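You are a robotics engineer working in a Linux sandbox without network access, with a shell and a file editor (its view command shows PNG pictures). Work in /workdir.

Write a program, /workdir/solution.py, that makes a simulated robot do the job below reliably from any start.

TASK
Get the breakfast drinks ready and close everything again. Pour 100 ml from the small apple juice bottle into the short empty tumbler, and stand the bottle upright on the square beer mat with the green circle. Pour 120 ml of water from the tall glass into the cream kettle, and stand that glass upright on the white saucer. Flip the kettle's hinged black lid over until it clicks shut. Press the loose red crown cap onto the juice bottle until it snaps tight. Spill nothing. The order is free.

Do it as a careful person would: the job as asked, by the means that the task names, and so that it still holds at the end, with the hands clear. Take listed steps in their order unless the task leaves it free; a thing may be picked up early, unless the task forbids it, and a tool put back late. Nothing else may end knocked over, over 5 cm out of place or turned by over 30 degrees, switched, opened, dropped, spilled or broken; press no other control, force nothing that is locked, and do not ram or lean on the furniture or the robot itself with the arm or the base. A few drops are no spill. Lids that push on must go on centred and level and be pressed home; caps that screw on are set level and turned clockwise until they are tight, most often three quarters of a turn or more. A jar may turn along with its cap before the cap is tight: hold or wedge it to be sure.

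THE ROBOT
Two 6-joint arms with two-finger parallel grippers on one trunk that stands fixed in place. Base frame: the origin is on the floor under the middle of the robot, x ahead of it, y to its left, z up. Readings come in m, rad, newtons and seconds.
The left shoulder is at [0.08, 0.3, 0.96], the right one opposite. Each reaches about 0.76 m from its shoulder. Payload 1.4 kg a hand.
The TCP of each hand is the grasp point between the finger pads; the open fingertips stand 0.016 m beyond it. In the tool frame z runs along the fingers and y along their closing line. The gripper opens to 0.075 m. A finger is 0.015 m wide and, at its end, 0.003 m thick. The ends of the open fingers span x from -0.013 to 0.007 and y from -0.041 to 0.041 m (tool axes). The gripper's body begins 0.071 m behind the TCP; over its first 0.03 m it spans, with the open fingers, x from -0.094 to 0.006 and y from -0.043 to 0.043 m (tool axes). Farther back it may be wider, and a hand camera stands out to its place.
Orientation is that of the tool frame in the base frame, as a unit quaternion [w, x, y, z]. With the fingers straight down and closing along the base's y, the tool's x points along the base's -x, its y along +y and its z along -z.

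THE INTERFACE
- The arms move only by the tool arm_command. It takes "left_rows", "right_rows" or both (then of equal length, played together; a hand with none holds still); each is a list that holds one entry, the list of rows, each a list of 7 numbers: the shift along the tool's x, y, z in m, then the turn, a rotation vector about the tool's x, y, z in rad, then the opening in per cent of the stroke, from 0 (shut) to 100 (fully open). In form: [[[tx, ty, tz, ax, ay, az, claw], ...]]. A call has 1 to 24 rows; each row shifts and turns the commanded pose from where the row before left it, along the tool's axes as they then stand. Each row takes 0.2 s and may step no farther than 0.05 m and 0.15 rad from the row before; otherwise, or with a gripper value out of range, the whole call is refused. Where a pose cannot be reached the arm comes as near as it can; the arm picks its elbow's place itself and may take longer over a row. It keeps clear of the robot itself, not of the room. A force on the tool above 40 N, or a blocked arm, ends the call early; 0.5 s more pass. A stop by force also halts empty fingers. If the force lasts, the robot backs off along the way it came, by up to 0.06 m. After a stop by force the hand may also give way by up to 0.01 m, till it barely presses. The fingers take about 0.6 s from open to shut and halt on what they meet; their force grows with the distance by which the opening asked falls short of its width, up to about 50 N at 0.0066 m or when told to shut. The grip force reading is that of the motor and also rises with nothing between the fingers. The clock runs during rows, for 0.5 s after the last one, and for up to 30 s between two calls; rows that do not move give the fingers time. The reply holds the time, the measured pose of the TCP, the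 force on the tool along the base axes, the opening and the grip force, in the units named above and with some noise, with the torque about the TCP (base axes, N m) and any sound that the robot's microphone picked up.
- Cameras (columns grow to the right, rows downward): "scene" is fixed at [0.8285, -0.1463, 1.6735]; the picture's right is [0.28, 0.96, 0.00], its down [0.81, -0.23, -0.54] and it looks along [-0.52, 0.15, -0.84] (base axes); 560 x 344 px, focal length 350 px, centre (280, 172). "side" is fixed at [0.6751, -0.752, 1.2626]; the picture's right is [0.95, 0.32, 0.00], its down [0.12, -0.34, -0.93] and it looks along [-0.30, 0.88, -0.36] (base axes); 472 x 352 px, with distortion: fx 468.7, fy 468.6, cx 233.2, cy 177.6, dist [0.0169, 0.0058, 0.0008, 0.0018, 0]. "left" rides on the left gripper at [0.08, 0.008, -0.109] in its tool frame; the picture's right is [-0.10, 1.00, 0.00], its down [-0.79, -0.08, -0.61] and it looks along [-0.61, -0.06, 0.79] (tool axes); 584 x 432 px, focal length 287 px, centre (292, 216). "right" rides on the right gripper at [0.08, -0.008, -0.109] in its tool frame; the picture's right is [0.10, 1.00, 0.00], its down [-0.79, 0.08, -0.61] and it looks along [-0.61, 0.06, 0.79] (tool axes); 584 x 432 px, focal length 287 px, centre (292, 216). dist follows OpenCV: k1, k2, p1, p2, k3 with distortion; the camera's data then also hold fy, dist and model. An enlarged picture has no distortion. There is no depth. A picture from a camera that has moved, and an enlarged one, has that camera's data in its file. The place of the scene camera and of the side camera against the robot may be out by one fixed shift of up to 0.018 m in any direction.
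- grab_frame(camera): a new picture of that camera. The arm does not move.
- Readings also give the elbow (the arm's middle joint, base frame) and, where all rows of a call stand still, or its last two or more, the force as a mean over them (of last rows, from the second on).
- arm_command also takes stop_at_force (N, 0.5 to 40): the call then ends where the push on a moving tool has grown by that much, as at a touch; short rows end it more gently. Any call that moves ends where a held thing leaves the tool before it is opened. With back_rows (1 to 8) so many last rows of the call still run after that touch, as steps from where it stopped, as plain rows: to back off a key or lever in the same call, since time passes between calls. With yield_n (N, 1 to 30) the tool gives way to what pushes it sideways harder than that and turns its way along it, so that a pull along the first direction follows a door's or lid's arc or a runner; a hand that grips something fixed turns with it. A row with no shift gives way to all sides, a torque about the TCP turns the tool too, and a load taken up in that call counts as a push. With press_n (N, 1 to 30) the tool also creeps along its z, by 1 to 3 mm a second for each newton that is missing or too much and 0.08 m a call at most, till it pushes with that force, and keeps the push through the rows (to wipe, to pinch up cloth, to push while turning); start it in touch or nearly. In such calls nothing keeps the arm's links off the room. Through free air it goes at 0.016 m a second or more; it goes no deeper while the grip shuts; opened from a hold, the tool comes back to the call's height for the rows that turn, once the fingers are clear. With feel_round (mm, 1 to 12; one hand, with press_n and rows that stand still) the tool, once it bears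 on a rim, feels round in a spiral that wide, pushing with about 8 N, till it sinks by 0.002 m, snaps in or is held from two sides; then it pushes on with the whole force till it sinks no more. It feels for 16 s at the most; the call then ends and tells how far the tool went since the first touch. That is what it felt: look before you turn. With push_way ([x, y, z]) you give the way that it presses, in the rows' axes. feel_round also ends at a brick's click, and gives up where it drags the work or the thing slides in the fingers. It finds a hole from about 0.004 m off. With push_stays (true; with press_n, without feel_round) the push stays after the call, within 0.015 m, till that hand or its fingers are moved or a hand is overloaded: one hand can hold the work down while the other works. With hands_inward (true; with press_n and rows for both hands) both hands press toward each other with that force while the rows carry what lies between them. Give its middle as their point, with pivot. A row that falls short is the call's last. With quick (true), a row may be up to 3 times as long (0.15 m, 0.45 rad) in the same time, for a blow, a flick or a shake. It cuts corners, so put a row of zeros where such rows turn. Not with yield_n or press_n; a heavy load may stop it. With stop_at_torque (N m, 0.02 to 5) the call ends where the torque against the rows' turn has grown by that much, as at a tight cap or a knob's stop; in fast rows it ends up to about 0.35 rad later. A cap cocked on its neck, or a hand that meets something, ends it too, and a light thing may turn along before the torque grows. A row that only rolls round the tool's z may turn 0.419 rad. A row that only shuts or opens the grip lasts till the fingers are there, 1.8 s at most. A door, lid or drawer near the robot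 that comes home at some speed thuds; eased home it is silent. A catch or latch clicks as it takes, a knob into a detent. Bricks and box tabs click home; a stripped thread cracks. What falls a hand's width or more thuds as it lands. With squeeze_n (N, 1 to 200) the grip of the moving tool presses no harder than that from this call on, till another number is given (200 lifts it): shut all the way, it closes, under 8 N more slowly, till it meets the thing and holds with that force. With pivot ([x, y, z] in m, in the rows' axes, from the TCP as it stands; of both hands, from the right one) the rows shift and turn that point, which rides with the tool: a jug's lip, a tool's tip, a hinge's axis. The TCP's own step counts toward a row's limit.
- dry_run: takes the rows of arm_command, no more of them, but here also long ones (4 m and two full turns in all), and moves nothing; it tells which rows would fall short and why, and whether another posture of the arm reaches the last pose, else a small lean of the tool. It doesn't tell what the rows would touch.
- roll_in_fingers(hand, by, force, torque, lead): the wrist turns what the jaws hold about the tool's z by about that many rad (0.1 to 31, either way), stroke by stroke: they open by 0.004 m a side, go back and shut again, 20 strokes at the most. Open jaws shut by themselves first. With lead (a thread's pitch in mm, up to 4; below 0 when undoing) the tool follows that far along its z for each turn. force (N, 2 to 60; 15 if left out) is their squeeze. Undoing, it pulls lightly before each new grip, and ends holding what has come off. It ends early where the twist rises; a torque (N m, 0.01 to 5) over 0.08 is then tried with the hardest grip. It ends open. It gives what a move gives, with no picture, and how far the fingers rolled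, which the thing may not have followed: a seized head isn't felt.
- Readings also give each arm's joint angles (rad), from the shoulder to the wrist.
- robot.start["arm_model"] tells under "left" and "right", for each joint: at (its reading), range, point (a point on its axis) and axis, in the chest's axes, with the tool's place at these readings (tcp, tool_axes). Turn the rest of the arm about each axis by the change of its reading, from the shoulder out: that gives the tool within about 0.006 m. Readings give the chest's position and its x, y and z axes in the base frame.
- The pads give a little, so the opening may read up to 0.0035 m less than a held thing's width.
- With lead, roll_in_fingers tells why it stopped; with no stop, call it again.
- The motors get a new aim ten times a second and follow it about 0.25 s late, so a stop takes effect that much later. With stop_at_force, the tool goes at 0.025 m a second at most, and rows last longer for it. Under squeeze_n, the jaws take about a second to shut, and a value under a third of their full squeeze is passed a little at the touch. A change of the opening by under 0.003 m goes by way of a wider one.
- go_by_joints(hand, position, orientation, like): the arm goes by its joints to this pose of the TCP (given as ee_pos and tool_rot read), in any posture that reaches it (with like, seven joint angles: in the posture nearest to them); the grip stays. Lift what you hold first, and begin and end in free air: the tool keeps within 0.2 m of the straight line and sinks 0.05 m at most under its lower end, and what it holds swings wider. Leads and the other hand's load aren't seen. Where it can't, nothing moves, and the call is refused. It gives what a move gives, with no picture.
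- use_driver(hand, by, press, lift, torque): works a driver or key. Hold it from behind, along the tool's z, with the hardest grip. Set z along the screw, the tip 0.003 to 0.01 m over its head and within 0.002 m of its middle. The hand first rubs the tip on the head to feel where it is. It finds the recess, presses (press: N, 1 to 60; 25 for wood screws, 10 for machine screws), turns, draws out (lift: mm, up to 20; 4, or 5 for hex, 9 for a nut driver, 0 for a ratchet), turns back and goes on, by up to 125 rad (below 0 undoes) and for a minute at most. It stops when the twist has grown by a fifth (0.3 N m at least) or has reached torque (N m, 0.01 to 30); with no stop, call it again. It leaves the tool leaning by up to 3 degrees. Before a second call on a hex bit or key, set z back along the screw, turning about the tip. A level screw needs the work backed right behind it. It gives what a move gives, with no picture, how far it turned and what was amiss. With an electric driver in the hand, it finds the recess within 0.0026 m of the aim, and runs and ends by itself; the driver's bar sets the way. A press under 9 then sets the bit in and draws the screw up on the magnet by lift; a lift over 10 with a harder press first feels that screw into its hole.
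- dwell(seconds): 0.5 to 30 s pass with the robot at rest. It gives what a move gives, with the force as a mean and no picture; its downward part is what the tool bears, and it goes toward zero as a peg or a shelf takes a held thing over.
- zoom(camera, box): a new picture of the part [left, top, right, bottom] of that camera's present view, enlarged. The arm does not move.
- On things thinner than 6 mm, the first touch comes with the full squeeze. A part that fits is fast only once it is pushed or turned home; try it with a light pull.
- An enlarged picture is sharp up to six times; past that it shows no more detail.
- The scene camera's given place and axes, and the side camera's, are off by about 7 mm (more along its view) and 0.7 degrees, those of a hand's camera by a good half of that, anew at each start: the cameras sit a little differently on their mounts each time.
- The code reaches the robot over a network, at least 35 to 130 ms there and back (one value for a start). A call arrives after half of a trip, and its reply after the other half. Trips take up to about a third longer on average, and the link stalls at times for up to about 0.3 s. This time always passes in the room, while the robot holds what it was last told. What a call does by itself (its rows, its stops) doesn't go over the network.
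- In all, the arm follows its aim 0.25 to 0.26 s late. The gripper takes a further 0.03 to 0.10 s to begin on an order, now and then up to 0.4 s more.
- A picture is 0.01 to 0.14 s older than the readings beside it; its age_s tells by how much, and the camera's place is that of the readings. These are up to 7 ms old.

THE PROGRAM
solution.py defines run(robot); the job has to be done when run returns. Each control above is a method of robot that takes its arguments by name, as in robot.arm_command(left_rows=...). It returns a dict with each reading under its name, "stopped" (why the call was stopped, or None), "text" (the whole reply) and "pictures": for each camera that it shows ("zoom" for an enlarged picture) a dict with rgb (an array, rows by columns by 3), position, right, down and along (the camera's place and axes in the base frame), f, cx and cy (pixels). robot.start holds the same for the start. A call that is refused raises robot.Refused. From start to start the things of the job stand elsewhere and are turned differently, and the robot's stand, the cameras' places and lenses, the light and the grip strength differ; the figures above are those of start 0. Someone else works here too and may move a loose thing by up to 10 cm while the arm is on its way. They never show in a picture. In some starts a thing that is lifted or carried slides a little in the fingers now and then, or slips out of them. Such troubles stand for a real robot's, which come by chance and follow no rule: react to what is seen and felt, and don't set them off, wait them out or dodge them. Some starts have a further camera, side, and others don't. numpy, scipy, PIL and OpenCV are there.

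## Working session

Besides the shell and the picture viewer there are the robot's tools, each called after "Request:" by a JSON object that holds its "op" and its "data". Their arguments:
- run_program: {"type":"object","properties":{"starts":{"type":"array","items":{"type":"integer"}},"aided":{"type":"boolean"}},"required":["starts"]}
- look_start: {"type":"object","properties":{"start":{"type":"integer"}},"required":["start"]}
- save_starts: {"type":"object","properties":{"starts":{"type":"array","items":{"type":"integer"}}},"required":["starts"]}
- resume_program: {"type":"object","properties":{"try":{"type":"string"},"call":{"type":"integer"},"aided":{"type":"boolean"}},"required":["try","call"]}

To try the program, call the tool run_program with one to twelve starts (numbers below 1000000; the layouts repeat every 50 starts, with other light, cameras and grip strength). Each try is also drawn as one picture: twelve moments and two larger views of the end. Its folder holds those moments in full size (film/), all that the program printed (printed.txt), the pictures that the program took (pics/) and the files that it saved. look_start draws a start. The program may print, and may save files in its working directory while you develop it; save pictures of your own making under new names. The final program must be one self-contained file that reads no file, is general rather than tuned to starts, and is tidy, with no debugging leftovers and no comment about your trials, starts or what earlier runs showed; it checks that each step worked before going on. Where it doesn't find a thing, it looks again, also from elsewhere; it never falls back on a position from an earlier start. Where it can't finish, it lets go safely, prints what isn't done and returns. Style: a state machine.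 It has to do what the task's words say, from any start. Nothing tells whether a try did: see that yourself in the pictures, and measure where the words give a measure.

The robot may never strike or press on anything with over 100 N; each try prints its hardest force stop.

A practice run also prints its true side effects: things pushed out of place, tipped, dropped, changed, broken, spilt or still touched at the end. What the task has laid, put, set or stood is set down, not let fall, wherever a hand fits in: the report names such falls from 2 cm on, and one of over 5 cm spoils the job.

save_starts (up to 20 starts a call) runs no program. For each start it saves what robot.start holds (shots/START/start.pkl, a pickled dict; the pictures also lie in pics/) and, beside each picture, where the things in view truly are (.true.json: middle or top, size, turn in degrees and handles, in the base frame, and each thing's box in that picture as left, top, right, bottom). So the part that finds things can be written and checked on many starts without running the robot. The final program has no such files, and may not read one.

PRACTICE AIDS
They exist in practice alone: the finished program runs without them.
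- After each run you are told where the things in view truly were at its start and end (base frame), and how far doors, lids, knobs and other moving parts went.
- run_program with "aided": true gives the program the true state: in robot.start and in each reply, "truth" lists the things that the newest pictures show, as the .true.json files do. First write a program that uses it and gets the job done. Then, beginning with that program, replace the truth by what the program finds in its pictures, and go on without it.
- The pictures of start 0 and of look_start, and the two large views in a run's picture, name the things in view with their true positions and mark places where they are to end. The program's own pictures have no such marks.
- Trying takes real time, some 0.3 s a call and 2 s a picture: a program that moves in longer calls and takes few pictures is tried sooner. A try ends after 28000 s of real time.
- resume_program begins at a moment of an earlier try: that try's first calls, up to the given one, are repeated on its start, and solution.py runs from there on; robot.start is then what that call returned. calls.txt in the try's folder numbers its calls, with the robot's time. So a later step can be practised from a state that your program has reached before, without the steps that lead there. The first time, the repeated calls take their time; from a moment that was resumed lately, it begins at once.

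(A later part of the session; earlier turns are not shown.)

View /workdir/view/m.png

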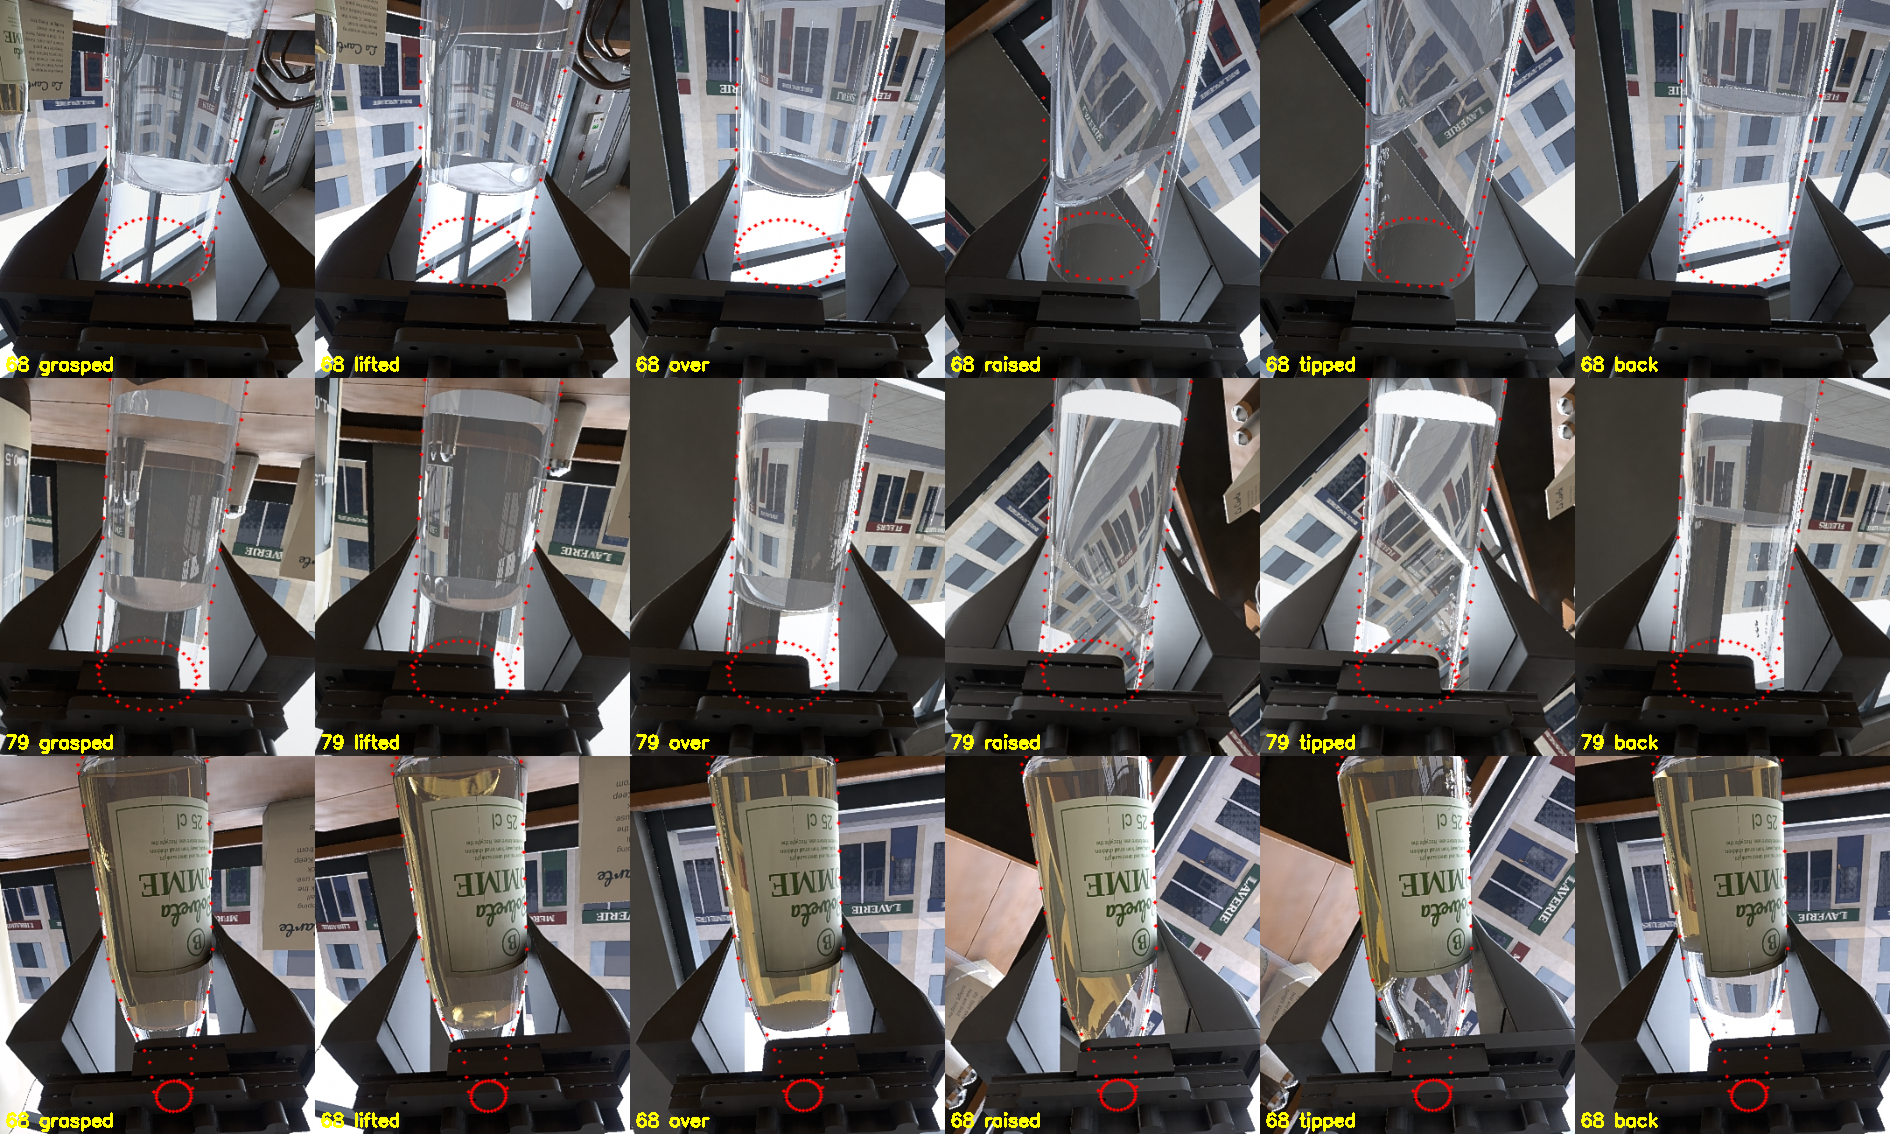

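```bash
cd /workdir; cat > /tmp/pp.py <<'E'
import glob,re,sys
for r in sorted(sum([glob.glob('/workdir/runs/'+p) for p in sys.argv[2:]],[])):
    T=open(r+'/out.txt').read().split('\n'); line=r.split('/')[-1].replace('_start',':'); sw='';name=sys.argv[1]
    for l in T:
        w=l.split()
        if 'grip '+name in l: sw+=w[4]+('?' if float(w[10])<0.5 else '')+','
        elif 'pour plan' in l: plan=re.findall(r'\[([-\d., ]+)\]',l)[2].split()
        elif '  ready' in l: tt=re.findall(r"tilt ([\d./]+)'",l)
        elif 'PULSE '+name in l: line+=' | sw %s w%s %s e%s want%s'%(sw,plan[0],tt[0] if tt else '',w[10],w[12]); sw=''; 
        elif 'POURED '+name in l: line+=' sw %s =>%s(%s'%(sw,w[3],w[5]); sw=''
    print(line)
E
python3 /tmp/pp.py glass '058_*' '060_*'; sed -n '/^\[100\]/,/^\[119\]/p' runs/060_start68/out.txt | grep -vE "presence|locate" | cut -c1-170
```

```text
058:101 | sw 0, w58. 54.1/54 e0.00 want90.0 sw 2,0, =>81.7(95.5) | sw  w58. 66.0/65 e-1.26 want38.3 sw 2,0, =>175.3(124.4)
058:124 | sw 0, w36. 54.1/54 e0.00 want90.0 sw 2, =>82.8(90.0) | sw  w36. 65.9/65 e-0.66 want37.2 sw 2, =>122.4(120.0)
058:132 | sw 0, w-104. 54.0/53 e0.00 want90.0 sw -2, =>81.6(84.1) | sw  w-104. 64.9/65 e-0.22 want38.4 sw -2, =>120.1(120.0)
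058:51 | sw 0, w54. 53.9/53 e0.00 want90.0 sw 0, =>82.2(90.0) | sw  w54. 65.5/65 e-0.71 want37.8 sw 0, =>118.4(120.0)
058:74 | sw 0, w43. 53.9/53 e0.00 want90.0 sw 0, =>81.1(90.0) | sw  w43. 65.2/64 e-0.82 want38.9 sw 0, =>117.2(120.0)
058:82 | sw 0, w-109. 54.2/55 e0.00 want90.0 sw 0, =>97.2(90.0) | sw  w-109. 65.9/67 e0.65 want22.8 sw 0, =>122.3(120.0)
060:101 | sw 0, w55. 53.9/54 e0.00 want90.0 sw 0,0, =>87.4(90.0) | sw  w55. 65.5/65 e-0.24 want32.6 sw 0,0, =>120.6(120.0)
060:119 | sw 0, w17. 53.8/54 e0.00 want90.0 sw 0, =>87.4(90.0) | sw  w17. 65.8/66 e-0.24 want32.6 sw 0, =>120.6(120.0)
060:132 | sw 0, w-106. 54.1/53 e0.00 want90.0 sw -2, =>85.1(84.5) | sw  w-106. 65.2/65 e0.06 want34.9 sw -2, =>119.5(120.0)
060:66 | sw 0?, w121. 54.0/54 e0.00 want90.0 sw -2?,0?, =>82.8(90.0) | sw  w121. 65.7/65 e-0.66 want37.2 sw -2?,2?, =>117.8(120.0)
060:68 | sw 2, w-64. 54.1/52 e0.00 want90.0 sw -2,-4, =>74.1(90.0) | sw  w-52. 65.3/65 e-1.46 want45.9 sw -2, =>132.6(124.8)
060:73 | sw 0, w105. 54.0/54 e0.00 want90.0 sw -2, =>85.1(84.7) | sw  w102. 65.0/65 e0.04 want34.9 sw -2, =>124.0(120.0)
060:76 | sw 0, w99. 54.3/54 e0.00 want90.0 sw 0, =>86.8(90.0) | sw  w99. 65.5/63 e-0.29 want33.2 sw -4, =>111.5(109.6) | sw  w96. 68.4/68 e-0.18 want9.0 sw -4, =>118.4(120.5)
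060:79 | sw 0, w118. 54.1/54 e0.00 want90.0 sw 0,0, =>93.2(90.0) | sw  w118. 65.9/66 e0.29 want26.8 sw -2,-2, =>124.0(116.4)
[100]    pour plan [18.4] way/turn [-52.  71.] [150.1, 3.2]
[100]    !!! MOVED highball glass [0.368, -0.195, 0.888] [0.572, 0.029, 1.176] arm_command
[101] STATE g glass t 145.2
[102] OWN over glass  err [5.0, -2.2, -1.8, 'tilt 3.9/1']
[103]    !!! MOVED highball glass [0.572, 0.029, 1.178] [0.602, -0.009, 1.129] arm_command
[106] OWN raised glass  err [6.3, -2.7, -0.0, 'tilt 43.1/41']
[106]    !!! MOVED highball glass [0.602, -0.009, 1.129] [0.605, -0.013, 1.113] go_by_joints
[107]    !!! MOVED highball glass [0.605, -0.013, 1.113] [0.607, -0.016, 1.104] go_by_joints
[108]    !!! MOVED highball glass [0.607, -0.016, 1.104] [0.61, -0.019, 1.089] go_by_joints
[112]    before ready: tool err [-0.4, -0.1, 4.5] tilt miss -0.49
[113]    ready: tool err [0.8, -0.2, -0.9] tilt miss -0.02 true err [6.6, -1.3, -0.7, 'tilt 65.3/65']
[113]    PULSE glass start 65.3 peak 83.95 rows 15 error -1.46 expect 45.9 from 121.6
[113]    !!! MOVED highball glass [0.608, -0.017, 1.102] [0.603, -0.012, 1.132] arm_command
[115] OWN tipped glass  err [4.6, 0.4, -0.5, 'tilt 43.4/42']
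[115]    !!! MOVED highball glass [0.603, -0.012, 1.132] [0.573, 0.03, 1.164] arm_command
[117]       grip glass  swing -2 slide 0 q 0.43 seen 0.92 err [6.1, -1.2, 1.1, 'tilt 3.2/2']
[119]       level glass  ['scene'] 0.0418 63.2 ml q 0.65 seen 0.88 rival 0.83
```

```bash
cd /workdir && wc -l src/*.py && cat src/h_job.py
```

```text
   186 src/a_geometry.py
    35 src/audit.py
   124 src/b_things.py
   337 src/c_planning.py
   187 src/d_arm.py
    66 src/dev.py
    52 src/devbase.py
   177 src/e_views.py
    44 src/exp1.py
    34 src/exp10.py
    34 src/exp11.py
    20 src/exp12.py
    25 src/exp13.py
    26 src/exp14.py
    10 src/exp15.py
    13 src/exp16.py
    13 src/exp17.py
    13 src/exp18.py
    21 src/exp19.py
    24 src/exp2.py
    18 src/exp20.py
    19 src/exp21.py
    17 src/exp22.py
    15 src/exp3.py
    45 src/exp4.py
    65 src/exp5.py
    11 src/exp6.py
    32 src/exp7.py
    21 src/exp8.py
    43 src/exp9.py
    60 src/exp_arm.py
   176 src/f_finding.py
   268 src/g_table.py
   536 src/h_job.py
    60 src/kin.py
    15 src/ref.py
    14 src/restore.py
    19 src/stray.py
  2875 total


# ---------------------------------------------------------------------------------------------------------------
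# The job, as a state machine: each state does one step, checks it and returns the next state.
# ---------------------------------------------------------------------------------------------------------------

SHORTFALL, LEAST_PULSE, GAUGE_ERROR, OFF_CENTRE = 6.0, 9.0, 4.0, 0.012
RUN_UP = rad(8)
MOST_PULSES, MOST_TROUBLES = 6, 6
PRESSES = (2, 4, 6, 8, 10, 12, 14, 16)
CAP_NUDGES = (0.0, 0.0, 0.001, -0.001)
NEEDS = {"bottle": "survey", "glass": "survey", "cap": "bottle", "lid": "glass"}


@dataclass
class Drink:
    """One pour of the job. It is made in pulses, with a look at the level after each.

    A trickle would cling to the vessel's wall, so a pulse sets in at once, keeps up an even flow (ml a second) and is
    cut off. pulse holds the tilts of the last pulse till its outcome has been measured.
    """

    vessel: str
    receiver: str
    stand: str
    amount: float
    first_pulse: float
    ready_tilt: float
    most_tilt: float
    flow: float
    content: float = None
    poured: float = 0.0
    pulses: int = 0
    pulse: np.ndarray = None
    tilt_error: float = 0.0
    way: float = None
    checked: bool = False

    @property
    def unmeasured(self):
        return self.pulse is not None

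    @property
    def wanting(self):
        return self.amount - self.poured > SHORTFALL and self.pulses < MOST_PULSES

    @property
    def left(self):
        return self.content - self.poured

    @property
    def weight(self):
        return EMPTY_WEIGHTS[self.vessel] + 0.0098 * self.left

    @property
    def start_tilt(self):
        return max(self.ready_tilt, VESSELS[self.vessel].onset(self.left) - self.tilt_error - RUN_UP)

    def outflow(self, tilts, error):
        """The millilitres that have run out at the end of each row, with the rows going from one tilt to the next."""
        fine = np.interp(np.arange(0.25, len(tilts) - 0.9, 0.25), np.arange(len(tilts)), tilts)
        return VESSELS[self.vessel].poured(self.left, fine + error, ROW_TIME / 4)[3::4]

    def next_pulse(self):
        """The tilts, from row to row, that let out what is wanted next."""
        wanted = max((self.amount if self.pulses else self.first_pulse) - self.poured, LEAST_PULSE)
        rows = int(np.clip(round(wanted / self.flow / ROW_TIME), 3, 16))
        onsets = VESSELS[self.vessel].onset(self.left - np.linspace(0, wanted, rows)) - self.tilt_error

        def tilts(lead):
            flowing = np.minimum(onsets + lead, self.most_tilt)
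            return np.r_[np.linspace(self.start_tilt, flowing[0], 4)[:-1], flowing[:-1],
                         np.linspace(flowing[-1], self.ready_tilt - Pour.LOWERING, 6)]

        leads = rad(np.arange(0, 16, 0.5))
        return tilts(np.interp(wanted, [self.outflow(tilts(lead), self.tilt_error)[-1] for lead in leads], leads))

    def learn(self, poured):
        """Takes in what a look showed to have been poured in all, and the error of the tilt that explains it."""
        errors = self.tilt_error + rad(np.linspace(-3, 3, 13))
        error = np.interp(poured - self.poured, [self.outflow(self.pulse, error)[-1] for error in errors], errors)
        self.tilt_error += (error - self.tilt_error) * (0.8 if self.pulses == 1 else 0.35)
        self.poured, self.pulse, self.checked = poured, None, False


class Job:
    def __init__(self, robot):
        self.arms = {hand: Arm(robot, hand) for hand in SIDE}
        self.table = Table(robot, self.arms)
        self.drinks = {
            "bottle": Drink("bottle", "tumbler", "mat", amount=100, first_pulse=72, flow=24,
                            ready_tilt=rad(69), most_tilt=rad(96)),
            "glass": Drink("glass", "kettle", "saucer", amount=120, first_pulse=90, flow=28,
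                           ready_tilt=rad(54), most_tilt=rad(85))}
        self.to_do, self.part, self.troubles = ["survey", "bottle", "cap", "glass", "lid"], "survey", Counter()
        self.arm, self.presses = self.arms["left"], 0
        self.drink = self.pour = self.source = self.mouth = None

    def run(self):
        state = self.withdraw
        while state:
            say('STATE', state.__name__, self.part, 't', LAST.get('time'))
            try:
                state = state()
            except (Trouble, ValueError, self.table.robot.Refused) as trouble:
                say('TROUBLE', repr(trouble), __import__('traceback').format_exc() if isinstance(trouble, ValueError) else '')
                print(f"Trouble with the {self.part}: {trouble}")
                self.troubles[self.part] += 1
                state = self.recover if self.troubles[self.part] <= MOST_TROUBLES + 2 else self.finish

    def done(self):
        """Ticks off the present part. Once a drink has been closed, its vessel is to be looked at a last time."""
        self.to_do.remove(self.part)
        if NEEDS.get(self.part) in self.drinks.keys() - self.to_do:
            self.to_do.append(NEEDS[self.part])
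        return self.clear_hands

    def withdraw(self):
        for arm in self.arms.values():
            arm.opening = 0.0
            arm.follow([shifted(arm.goal, [-0.08, 0, 0.1]), arm.chain.tool(PARKED[arm.hand])])
            arm.hop(arm.goal)
        return self.survey

    def survey(self):
        self.table.survey(rad(3) * (self.troubles["survey"] % 3))
        for name, drink in self.drinks.items():
            drink.content = self.table.gauge(name, (drink.amount, np.inf), least=1, most=3)
            if drink.content is None:
                raise Trouble(f"the level in the {name} is not to be seen")
        self.order_parts()
        return self.done()

    def order_parts(self):
        """Begins with the drink after which both have more room."""
        table, merits = self.table, {}
        things = dict(table.things)
        for first, second in (("bottle", "glass"), ("glass", "bottle")):
            merit = plan_transfer(table, self.drinks[first])[0]
            table.things[first] = pose(table.seat(self.drinks[first].stand))
            table.lid_angle = 0.0 if first == "glass" else LID_OPEN
            both = [merit, plan_transfer(table, self.drinks[second])[0]]
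            say('   order', first, mm(both))
            merits[first] = min(both) + 0.2 * sum(both)
            table.things, table.lid_angle = dict(things), LID_OPEN
        if merits["glass"] > merits["bottle"]:
            self.to_do = ["survey", "glass", "lid", "bottle", "cap"]

    def clear_hands(self):
        for arm in self.arms.values():
            way_out, arm.way_out = arm.way_out, None
            if way_out is not None:
                arm.follow([shifted(arm.goal, way_out)], speed=0.07)
        for arm in self.arms.values():
            self.table.park(arm)
        return self.choose

    def choose(self):
        """Takes the next part that can be done; a troublesome one waits for the others, and at last is given up."""
        hopeful = [part for part in self.to_do if self.troubles[part] < MOST_TROUBLES]
        begun = [name for name, drink in self.drinks.items() if drink.pulses]
        awaited = [part for part in self.to_do if part in hopeful or part not in begun]
        parts = [part for part in hopeful if NEEDS.get(part) not in awaited]
        if not parts:
            return self.finish
        self.part = min(parts, key=lambda part: self.troubles[part] // 3)
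        return {"survey": self.survey, "cap": self.take_cap, "lid": self.shut_lid}.get(self.part, self.check_drink)

    def reach_for(self, name, tool, away, opening):
        """Brings the open hand nearly to a grip on a thing, with looks on the way. Tells whether it is still there."""
        arm, table = self.arm, self.table
        arm.opening = opening
        if table.approach(arm, shifted(tool, away), name):
            return False
        arm.way_out = away
        arm.follow([shifted(tool, 0.15 * away)], speed=0.07)
        arm.settle()
        return not table.confirm(name)

    def grasp(self, name, grip):
        """Shuts the fingers on a standing thing, which that brings into the middle between them."""
        arm, opening = self.arm, self.arm.opening
        arm.open_to(0.0)
        say('   grasp', name, 'width', arm.width, 'tool err', mm(arm.tool[:3, 3] - arm.goal[:3, 3]))
        if abs(arm.width - GRIP_WIDTHS[name]) > 0.005:
            arm.open_to(opening)
            self.table.doubted.add(name)
            raise Trouble(f"the fingers did not close on the {name}")
        self.source = self.table.things.pop(name)[:3, 3]
        grip = np.linalg.inv(arm.tool) @ pose(self.source, rot_about(2, bearing((arm.tool @ grip)[:3, 0])))
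        grip[1, 3] = -grip[1, 2] * (0.08 if name in VESSELS else 0.0)
        arm.hold(name, grip)

    def set_down(self, place):
        """Lowers what the hand holds onto a place till that bears it, and lets go."""
        arm = self.arm
        tool = standing_tools(place, arm.grip, bearing((arm.goal @ arm.grip)[:3, 0]))
        for height in (0.04, 0.025, 0.01):
            arm.hop(shifted(tool, height * UP))
        if arm.borne > 0.7 * arm.weight:
            arm.settle(0.003)
        for share in (0.6, 0.5, 0.0):
            arm.hop(shifted(tool, -0.002 * UP), share * arm.weight)
        say('   down: tool err', mm(arm.tool[:3, 3] - tool[:3, 3]), 'true err', true_error(arm.held, arm.tool @ arm.grip, True))
        self.let_go(place[2])

    def let_go(self, height):
        arm, name = self.arm, self.arm.held
        self.table.note(name, pose([*(arm.tool @ arm.grip)[:2, 3], height]))
        arm.held = None
        arm.open_to(STROKE if name in VESSELS else CAP_OPENING)
        arm.relax()

    def check_drink(self):
        """A drink is done when enough has been poured and its vessel stands in the middle of its stand."""
        table = self.table
        drink = self.drink = self.drinks[self.part]
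        table.review([drink.vessel])
        if drink.unmeasured:
            self.measure(looks=3)
        if drink.unmeasured:
            raise Trouble("the level is not to be seen")
        if not drink.wanting and not drink.checked:
            poured = self.read_poured(drink.poured + np.array([-45, 45]), least=2, most=3)
            say('   CHECKED', drink.vessel, poured, 'was %.1f' % drink.poured)
            drink.checked = True
            if poured is not None:
                drink.poured = poured if abs(poured - drink.poured) > 2 * GAUGE_ERROR else (poured + drink.poured) / 2
        off_centre = np.linalg.norm((table.place(drink.vessel) - table.place(drink.stand))[:2])
        say('   standing off by', mm([off_centre]), 'true', true_error(drink.vessel, table.things[drink.stand]))
        return self.take_vessel if drink.wanting or off_centre > OFF_CENTRE else self.done()

    def take_vessel(self):
        table, drink, name = self.table, self.drink, self.part
        if drink.wanting:
            table.confirm(drink.receiver)
        merit, hand, grip = plan_transfer(table, drink)
        say('   plan', name, hand, mm([merit]), mm(np.linalg.inv(grip)[:3, 3]), 'pitch %.0f' % np.degrees(np.arcsin(-grip[2, 2])))
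        if merit < LEAST_MERIT:
            raise Trouble(f"no room to handle the {name}")
        self.arm, self.pour, place = self.arms[hand], None, table.place(name)
        tool, away, _ = plan_stand(table.space(hand, [name] + table.under(place)), name, place, grip)
        if not self.reach_for(name, tool, away, STROKE):
            return self.clear_hands
        self.arm.follow([tool], speed=0.03)
        self.arm.settle()
        self.grasp(name, grip)
        return self.lift_vessel

    def lift_vessel(self):
        arm, weight, standing = self.arm, self.drink.weight, self.arm.goal
        arm.reset_trim()
        arm.hop(standing, weight / 2)
        for height in (0.005, 0.02, 0.04, HOVER):
            arm.hop(shifted(standing, height * UP), weight)
            say('      lift', height, 'borne %.1f of %.1f' % (arm.borne, weight), 'tool err', mm(arm.tool[:3, 3] - arm.goal[:3, 3]), 'true err', true_error(arm.held, arm.tool @ arm.grip, True))
            if arm.borne < weight / 2:
                arm.report_slip()
        self.table.check_grip(arm)
        arm.way_out = None
        return self.carry_to_receiver if self.drink.wanting else self.carry_to_stand

    def pouring_tools(self, tilts):
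        return self.pour.vessel_pose(np.asarray(tilts, float)) @ np.linalg.inv(self.arm.grip)

    def tilt_between(self, first, last):
        self.arm.follow(self.pouring_tools(np.linspace(first, last, 12)), speed=0.1, spin=0.4)

    def carry_to_receiver(self):
        arm, table, drink = self.arm, self.table, self.drink
        table.review()
        self.pour = plan_pour(table.space(arm.hand), drink, table.place(drink.receiver), arm.grip, self.pour)
        say('   pour plan', mm([self.pour.merit]), 'way/turn', np.degrees([self.pour.way, self.pour.turn]).round(), mm([self.pour.gap, self.pour.aside]))
        if self.pour.merit < 2 * LEAST_MERIT:
            raise Trouble(f"no room to pour into the {drink.receiver}")
        table.travel(arm, self.pouring_tools([0])[0])
        return self.pour_pulse

    def pour_pulse(self):
        arm, table, drink = self.arm, self.table, self.drink
        raised = drink.ready_tilt - Pour.LOWERING
        if table.confirm(drink.receiver):
            return self.carry_to_receiver
        self.tilt_between(0, raised)
        try:
            if not table.confirm(drink.receiver, needed=False):
                self.tip(raised)
        finally:
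            self.tilt_between(raised, 0)
        former_grip = arm.grip
        table.check_grip(arm)
        if drink.unmeasured:
            true_poses = self.pour.vessel_pose(drink.pulse) @ np.linalg.inv(former_grip) @ arm.grip
            drink.pulse = np.arccos(true_poses[:, 2, 2])
            self.measure(looks=0)
        return self.carry_to_stand if drink.unmeasured or not drink.wanting else self.carry_to_receiver

    def tip(self, raised):
        arm, drink = self.arm, self.drink
        steps = round((drink.start_tilt - raised) / rad(4))
        for tool in self.pouring_tools(np.linspace(raised, drink.start_tilt, steps + 1)[1:]):
            arm.hop(tool)
        say('   before ready: tool err', mm(arm.tool[:3, 3] - arm.goal[:3, 3]), 'tilt miss %.2f' % np.degrees(np.arccos((arm.tool @ arm.grip)[2, 2]) - drink.start_tilt))
        arm.settle(0.0, 1)
        arm.settle(0.005, 2)
        say('   ready: tool err', mm(arm.tool[:3, 3] - arm.goal[:3, 3]), 'tilt miss %.2f' % np.degrees(np.arccos((arm.tool @ arm.grip)[2, 2]) - drink.start_tilt), 'true err', true_error(drink.vessel, self.table.pose_of(drink.vessel), True))
        drink.pulse, drink.pulses, drink.way = drink.next_pulse(), drink.pulses + 1, self.pour.way
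        outflow = drink.outflow(drink.pulse, drink.tilt_error)
        say('   PULSE', drink.vessel, 'start %.1f peak %.2f rows %d error %.2f expect %.1f from %.1f' % (np.degrees(drink.start_tilt), np.degrees(drink.pulse.max()), len(outflow), np.degrees(drink.tilt_error), outflow[-1], drink.left))
        arm.send(arm.aims_for(self.pouring_tools(drink.pulse[1:]), arm.weight - 0.0098 * outflow))

    def read_poured(self, span, least, most):
        """How much has been poured, or None: juice as it stands in the tumbler, water by what the glass has left."""
        drink = self.drink
        if drink.receiver == "tumbler":
            return self.table.gauge(drink.receiver, span, least, most)
        left = self.table.gauge(drink.vessel, drink.content - span[::-1], least, most)
        return None if left is None else drink.content - left

    def measure(self, looks):
        """Reads the outcome of the last pulse, with up to so many looks by an idle hand."""
        drink = self.drink
        expected = drink.poured + drink.outflow(drink.pulse, drink.tilt_error)[-1]
        self.arm.rest(1.0)
        poured = self.read_poured(np.array([max(drink.poured - 10, expected - 55), expected + 55]), 0, looks)
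        if poured is not None:
            drink.learn(poured)
            say('   POURED', drink.vessel, '%.1f (expected %.1f) error now %.2f' % (poured, expected, np.degrees(drink.tilt_error)))

    def hover_over(self, place, least_merit=-np.inf):
        """Carries the vessel to above a place from which the hand can get away."""
        arm, table = self.arm, self.table
        tool, way_out, merit = plan_stand(table.space(arm.hand, table.under(place)), arm.held, place, arm.grip)
        say('   stand plan', mm([merit]))
        if merit < least_merit:
            raise Trouble(f"no room to set the {arm.held} down")
        table.travel(arm, shifted(tool, HOVER * UP))
        arm.way_out = way_out

    def carry_to_stand(self):
        arm, table, drink = self.arm, self.table, self.drink
        table.review()
        self.hover_over(table.seat(drink.stand), 2 * LEAST_MERIT)
        table.check_grip(arm)
        if drink.unmeasured:
            self.measure(looks=2)
        if drink.wanting and not drink.unmeasured:
            return self.carry_to_receiver
        if table.confirm(drink.stand):
            return self.carry_to_stand
        self.set_down(table.seat(drink.stand))
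        return self.clear_hands

    def take_cap(self):
        table = self.table
        table.review(["cap", "bottle"])
        merit, hand, grip = plan_capping(table)
        say('   cap plan', hand, mm([merit]), 'pitch %.0f' % np.degrees(np.arccos(-grip[2, 2])))
        if merit < 0:
            raise Trouble("no room to handle the cap")
        arm = self.arm = self.arms[hand]
        tool = plan_cap(table.space(hand, ["cap"]), table.place("cap"), grip)[0]
        if not self.reach_for("cap", tool, 0.05 * UP, CAP_OPENING):
            return self.clear_hands
        tool = shifted(tool, self.centre_on_cap())
        arm.follow([tool], speed=0.03)
        self.grasp("cap", grip)
        self.find_cap_in_hand([0.008, 0.005, 0])
        arm.follow([shifted(tool, 0.05 * UP)], speed=0.06)
        arm.way_out, self.presses = None, 0
        return self.carry_cap

    def centre_on_cap(self):
        """Moves the open fingers to over where the hand's own camera shows the cap; returns that shift."""
        arm, table = self.arm, self.table
        views = table.close_views("cap", [arm.hand])
        frame, agreement, _ = table.locate("cap", views, table.place("cap"), (0.012, 0.012))
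        shift = frame[:3, 3] - table.place("cap")
        if agreement < 0.5 or np.linalg.norm(shift) < 0.004:
            return np.zeros(3)
        table.note("cap", frame)
        arm.follow([shifted(arm.goal, shift)], speed=0.03)
        arm.settle()
        return shift

    def find_cap_in_hand(self, reach):
        arm, held = self.arm, self.table.pose_of("cap")
        views = self.table.views_round([arm.hand], held[:3, 3], 0.035)
        for view in views:
            view.robot_balls = NO_BALLS
        views += [stencil(view, "cap") for view in views]
        frame, agreement, _ = fit(views, partial(outline, "cap"), held, [*reach, 0, 0, 0], finest=0.0002)
        say('      cap in hand', dump('cap', views=views, held=held, reach=reach, tool=arm.tool, frame=frame), mm((np.linalg.inv(held) @ frame)[:3, 3]), 'q %.2f' % agreement, 'grip', mm((np.linalg.inv(arm.tool) @ frame)[:3, 3]), 'err', true_error('cap', frame, True))
        if agreement < 0.4:
            raise Trouble("the cap does not sit well in the fingers")
        arm.grip = np.linalg.inv(arm.tool) @ frame

    def carry_cap(self):
        arm, table = self.arm, self.table
        mouth = table.place("bottle") + VESSELS["bottle"].height * UP
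        tool, merit = plan_cap(table.space(arm.hand, ["bottle"]), mouth, arm.grip)
        if merit < 0:
            raise Trouble("no room to set the cap on")
        table.travel(arm, shifted(tool, 0.045 * UP))
        arm.settle()
        if table.confirm("bottle"):
            return self.carry_cap
        self.mouth = mouth
        self.find_cap_in_hand([0, 0.002, 0.005])
        return self.aim_cap

    def aim_cap(self):
        """Brings the cap over the mouth. The hand's camera sees both, so its own errors cancel."""
        arm, table = self.arm, self.table
        for height, reach in ((0.032, 0.01), (0.022, 0.003)):
            self.lower_cap(height)
            views = table.views_round([arm.hand], self.mouth, 0.035)
            cap = np.array([[*table.pose_of("cap")[:3, 3] + CAP_HEIGHT / 2 * UP, CAP_RADIUS + 0.001]])
            frame, agreement, _ = fit(views, mouth_ring, pose(self.mouth), [reach, reach, 0, 0, 0, 0], cap, 0.0002)
            say('      mouth', dump('mouth', views=views, before=self.mouth, frame=frame, cap=table.pose_of('cap'), tool=arm.tool), mm(frame[:3, 3] - self.mouth), 'q %.2f' % agreement, 'err', true_error('bottle', frame), 'cap err', true_error('cap', table.pose_of('cap'), True))
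            if agreement < 0.45:
                table.doubted.add("bottle")
                raise Trouble("the bottle's mouth is not to be seen")
            self.mouth = frame[:3, 3]
        self.mouth = self.mouth + CAP_NUDGES[self.presses] * table.pose_of("cap")[:3, 0]
        for height in (0.014, 0.009, 0.005):
            self.lower_cap(height)
        for _ in range(4):
            if self.lower_cap(0.003) < 0.0005:
                break
        return self.press_cap

    def lower_cap(self, height):
        """Takes the cap to a height over the mouth; returns how far to the side of it that leaves the cap."""
        arm = self.arm
        arm.rebase()
        arm.follow([shifted(arm.goal, self.mouth + height * UP - self.table.pose_of("cap")[:3, 3])], speed=0.02)
        say('      lower', height, 'model', mm(self.table.pose_of('cap')[:3, 3] - self.mouth), 'true cap-mouth', cap_offset())
        return np.linalg.norm((self.table.pose_of("cap")[:3, 3] - self.mouth)[:2])

    def press_cap(self):
        """Presses harder and harder till the cap snaps.

        If it met the mouth at another height than thought, it may have been aimed amiss; then it is pressed less
        hard, and aimed anew with that height.
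        """
        arm, table = self.arm, self.table
        arm.heard, arm.way_out = "", 0.04 * UP
        self.lower_cap(-0.006)
        touch = table.pose_of("cap")[:3, 3]
        for force in PRESSES:
            arm.follow([arm.goal], weight=-force)
            moved = table.pose_of("cap")[:3, 3] - touch
            say('      press', force, 'model', mm(moved), 'true cap-mouth', cap_offset())
            amiss = force >= 12 and abs(touch[2] - self.mouth[2]) > 0.0012 and moved[2] > -0.003
            if "snap" in arm.heard or amiss or np.linalg.norm(moved[:2]) > 0.006:
                break
        arm.follow([arm.goal], weight=0.0)
        if "snap" in arm.heard:
            arm.held = None
            arm.open_to(CAP_OPENING)
            arm.relax()
            say('   capped', cap_offset())
            return self.done()
        self.mouth, self.presses = np.r_[self.mouth[:2], touch[2]], self.presses + 1
        arm.follow([shifted(arm.goal, 0.048 * UP)], speed=0.04)
        if self.presses == len(CAP_NUDGES):
            raise Trouble("the cap does not snap on")
        self.find_cap_in_hand([0.004, 0.002, 0])
        return self.aim_cap

    def shut_lid(self):
        table = self.table
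        table.review(["kettle"])
        kettle = table.things["kettle"]
        options = [(*plan_lid(table.space(hand, ["lid"]), kettle), arm) for hand, arm in self.arms.items()]
        choice, merit, arm = max(options, key=lambda option: option[1])
        say('   lid plan', arm.hand, mm([o[1] for o in options]))
        if merit < -0.01:
            raise Trouble("no room to shut the lid")
        self.arm, arm.opening = arm, 0.0
        if table.approach(arm, lid_stroke(kettle, choice, LID_BEHIND), "kettle"):
            return self.clear_hands
        arm.heard, angle = "", LID_BEHIND
        for lower, force in ((rad(40), 0), (rad(15), 0), (0, 0), (0, 4), (0, 10)):
            arm.follow(lid_stroke(kettle, choice[None], np.linspace(angle, lower, 12)), speed=0.06, weight=-force)
            arm.rest()
            angle = lower
            if "click" in arm.heard:
                break
        arm.follow([arm.goal], weight=0.0)
        arm.follow(lid_stroke(kettle, choice[None], np.linspace(angle, rad(70), 8)), speed=0.1)
        if "click" not in arm.heard:
            raise Trouble("the lid did not click")
        table.lid_angle = 0.0
        return self.done()

    def recover(self):
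        """Lets go safely of whatever is held, so that its part can be tried again."""
        arm, table = self.arm, self.table
        if self.troubles[self.part] > MOST_TROUBLES:
            table.doubted.clear()
        if arm.held and arm.slipped and (arm.width < 0.004 or (arm.held in VESSELS and arm.borne < arm.weight / 2)):
            self.let_go(self.source[2])
        elif arm.held in VESSELS:
            if arm.width < arm.first_width - NARROWING:
                heights, radii = VESSELS[arm.held].outer[:1:-1].T
                slide = np.interp(arm.width / 2 + 0.001, radii, heights) - np.linalg.inv(arm.grip)[2, 3]
                arm.grip = arm.grip @ pose(-slide * UP)
            self.put_back()
        elif arm.held:
            arm.follow([shifted(arm.goal, 0.03 * UP)], speed=0.05, weight=0.0)
            table.travel(arm, shifted(plan_cap(table.space(arm.hand), self.source, arm.grip)[0], 0.05 * UP))
            arm.way_out = 0.05 * UP
            self.set_down(self.source)
        return self.clear_hands

    def put_back(self):
        """Stands the vessel where it was taken from, or on its stand if there is no way back."""
        place = self.source
        try:
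            self.hover_over(place, 2 * LEAST_MERIT)
        except Trouble:
            place = self.table.seat(self.drink.stand)
            self.hover_over(place)
        self.set_down(place)

    def finish(self):
        print("Not done: " + ", ".join(self.to_do) if self.to_do else "All done.")
        for drink in self.drinks.values():
            print(f"Poured {drink.poured:.0f} ml of {drink.amount} ml into the {drink.receiver}.")


def run(robot):
    robot = Rec(robot)
    Job(robot).run()
```

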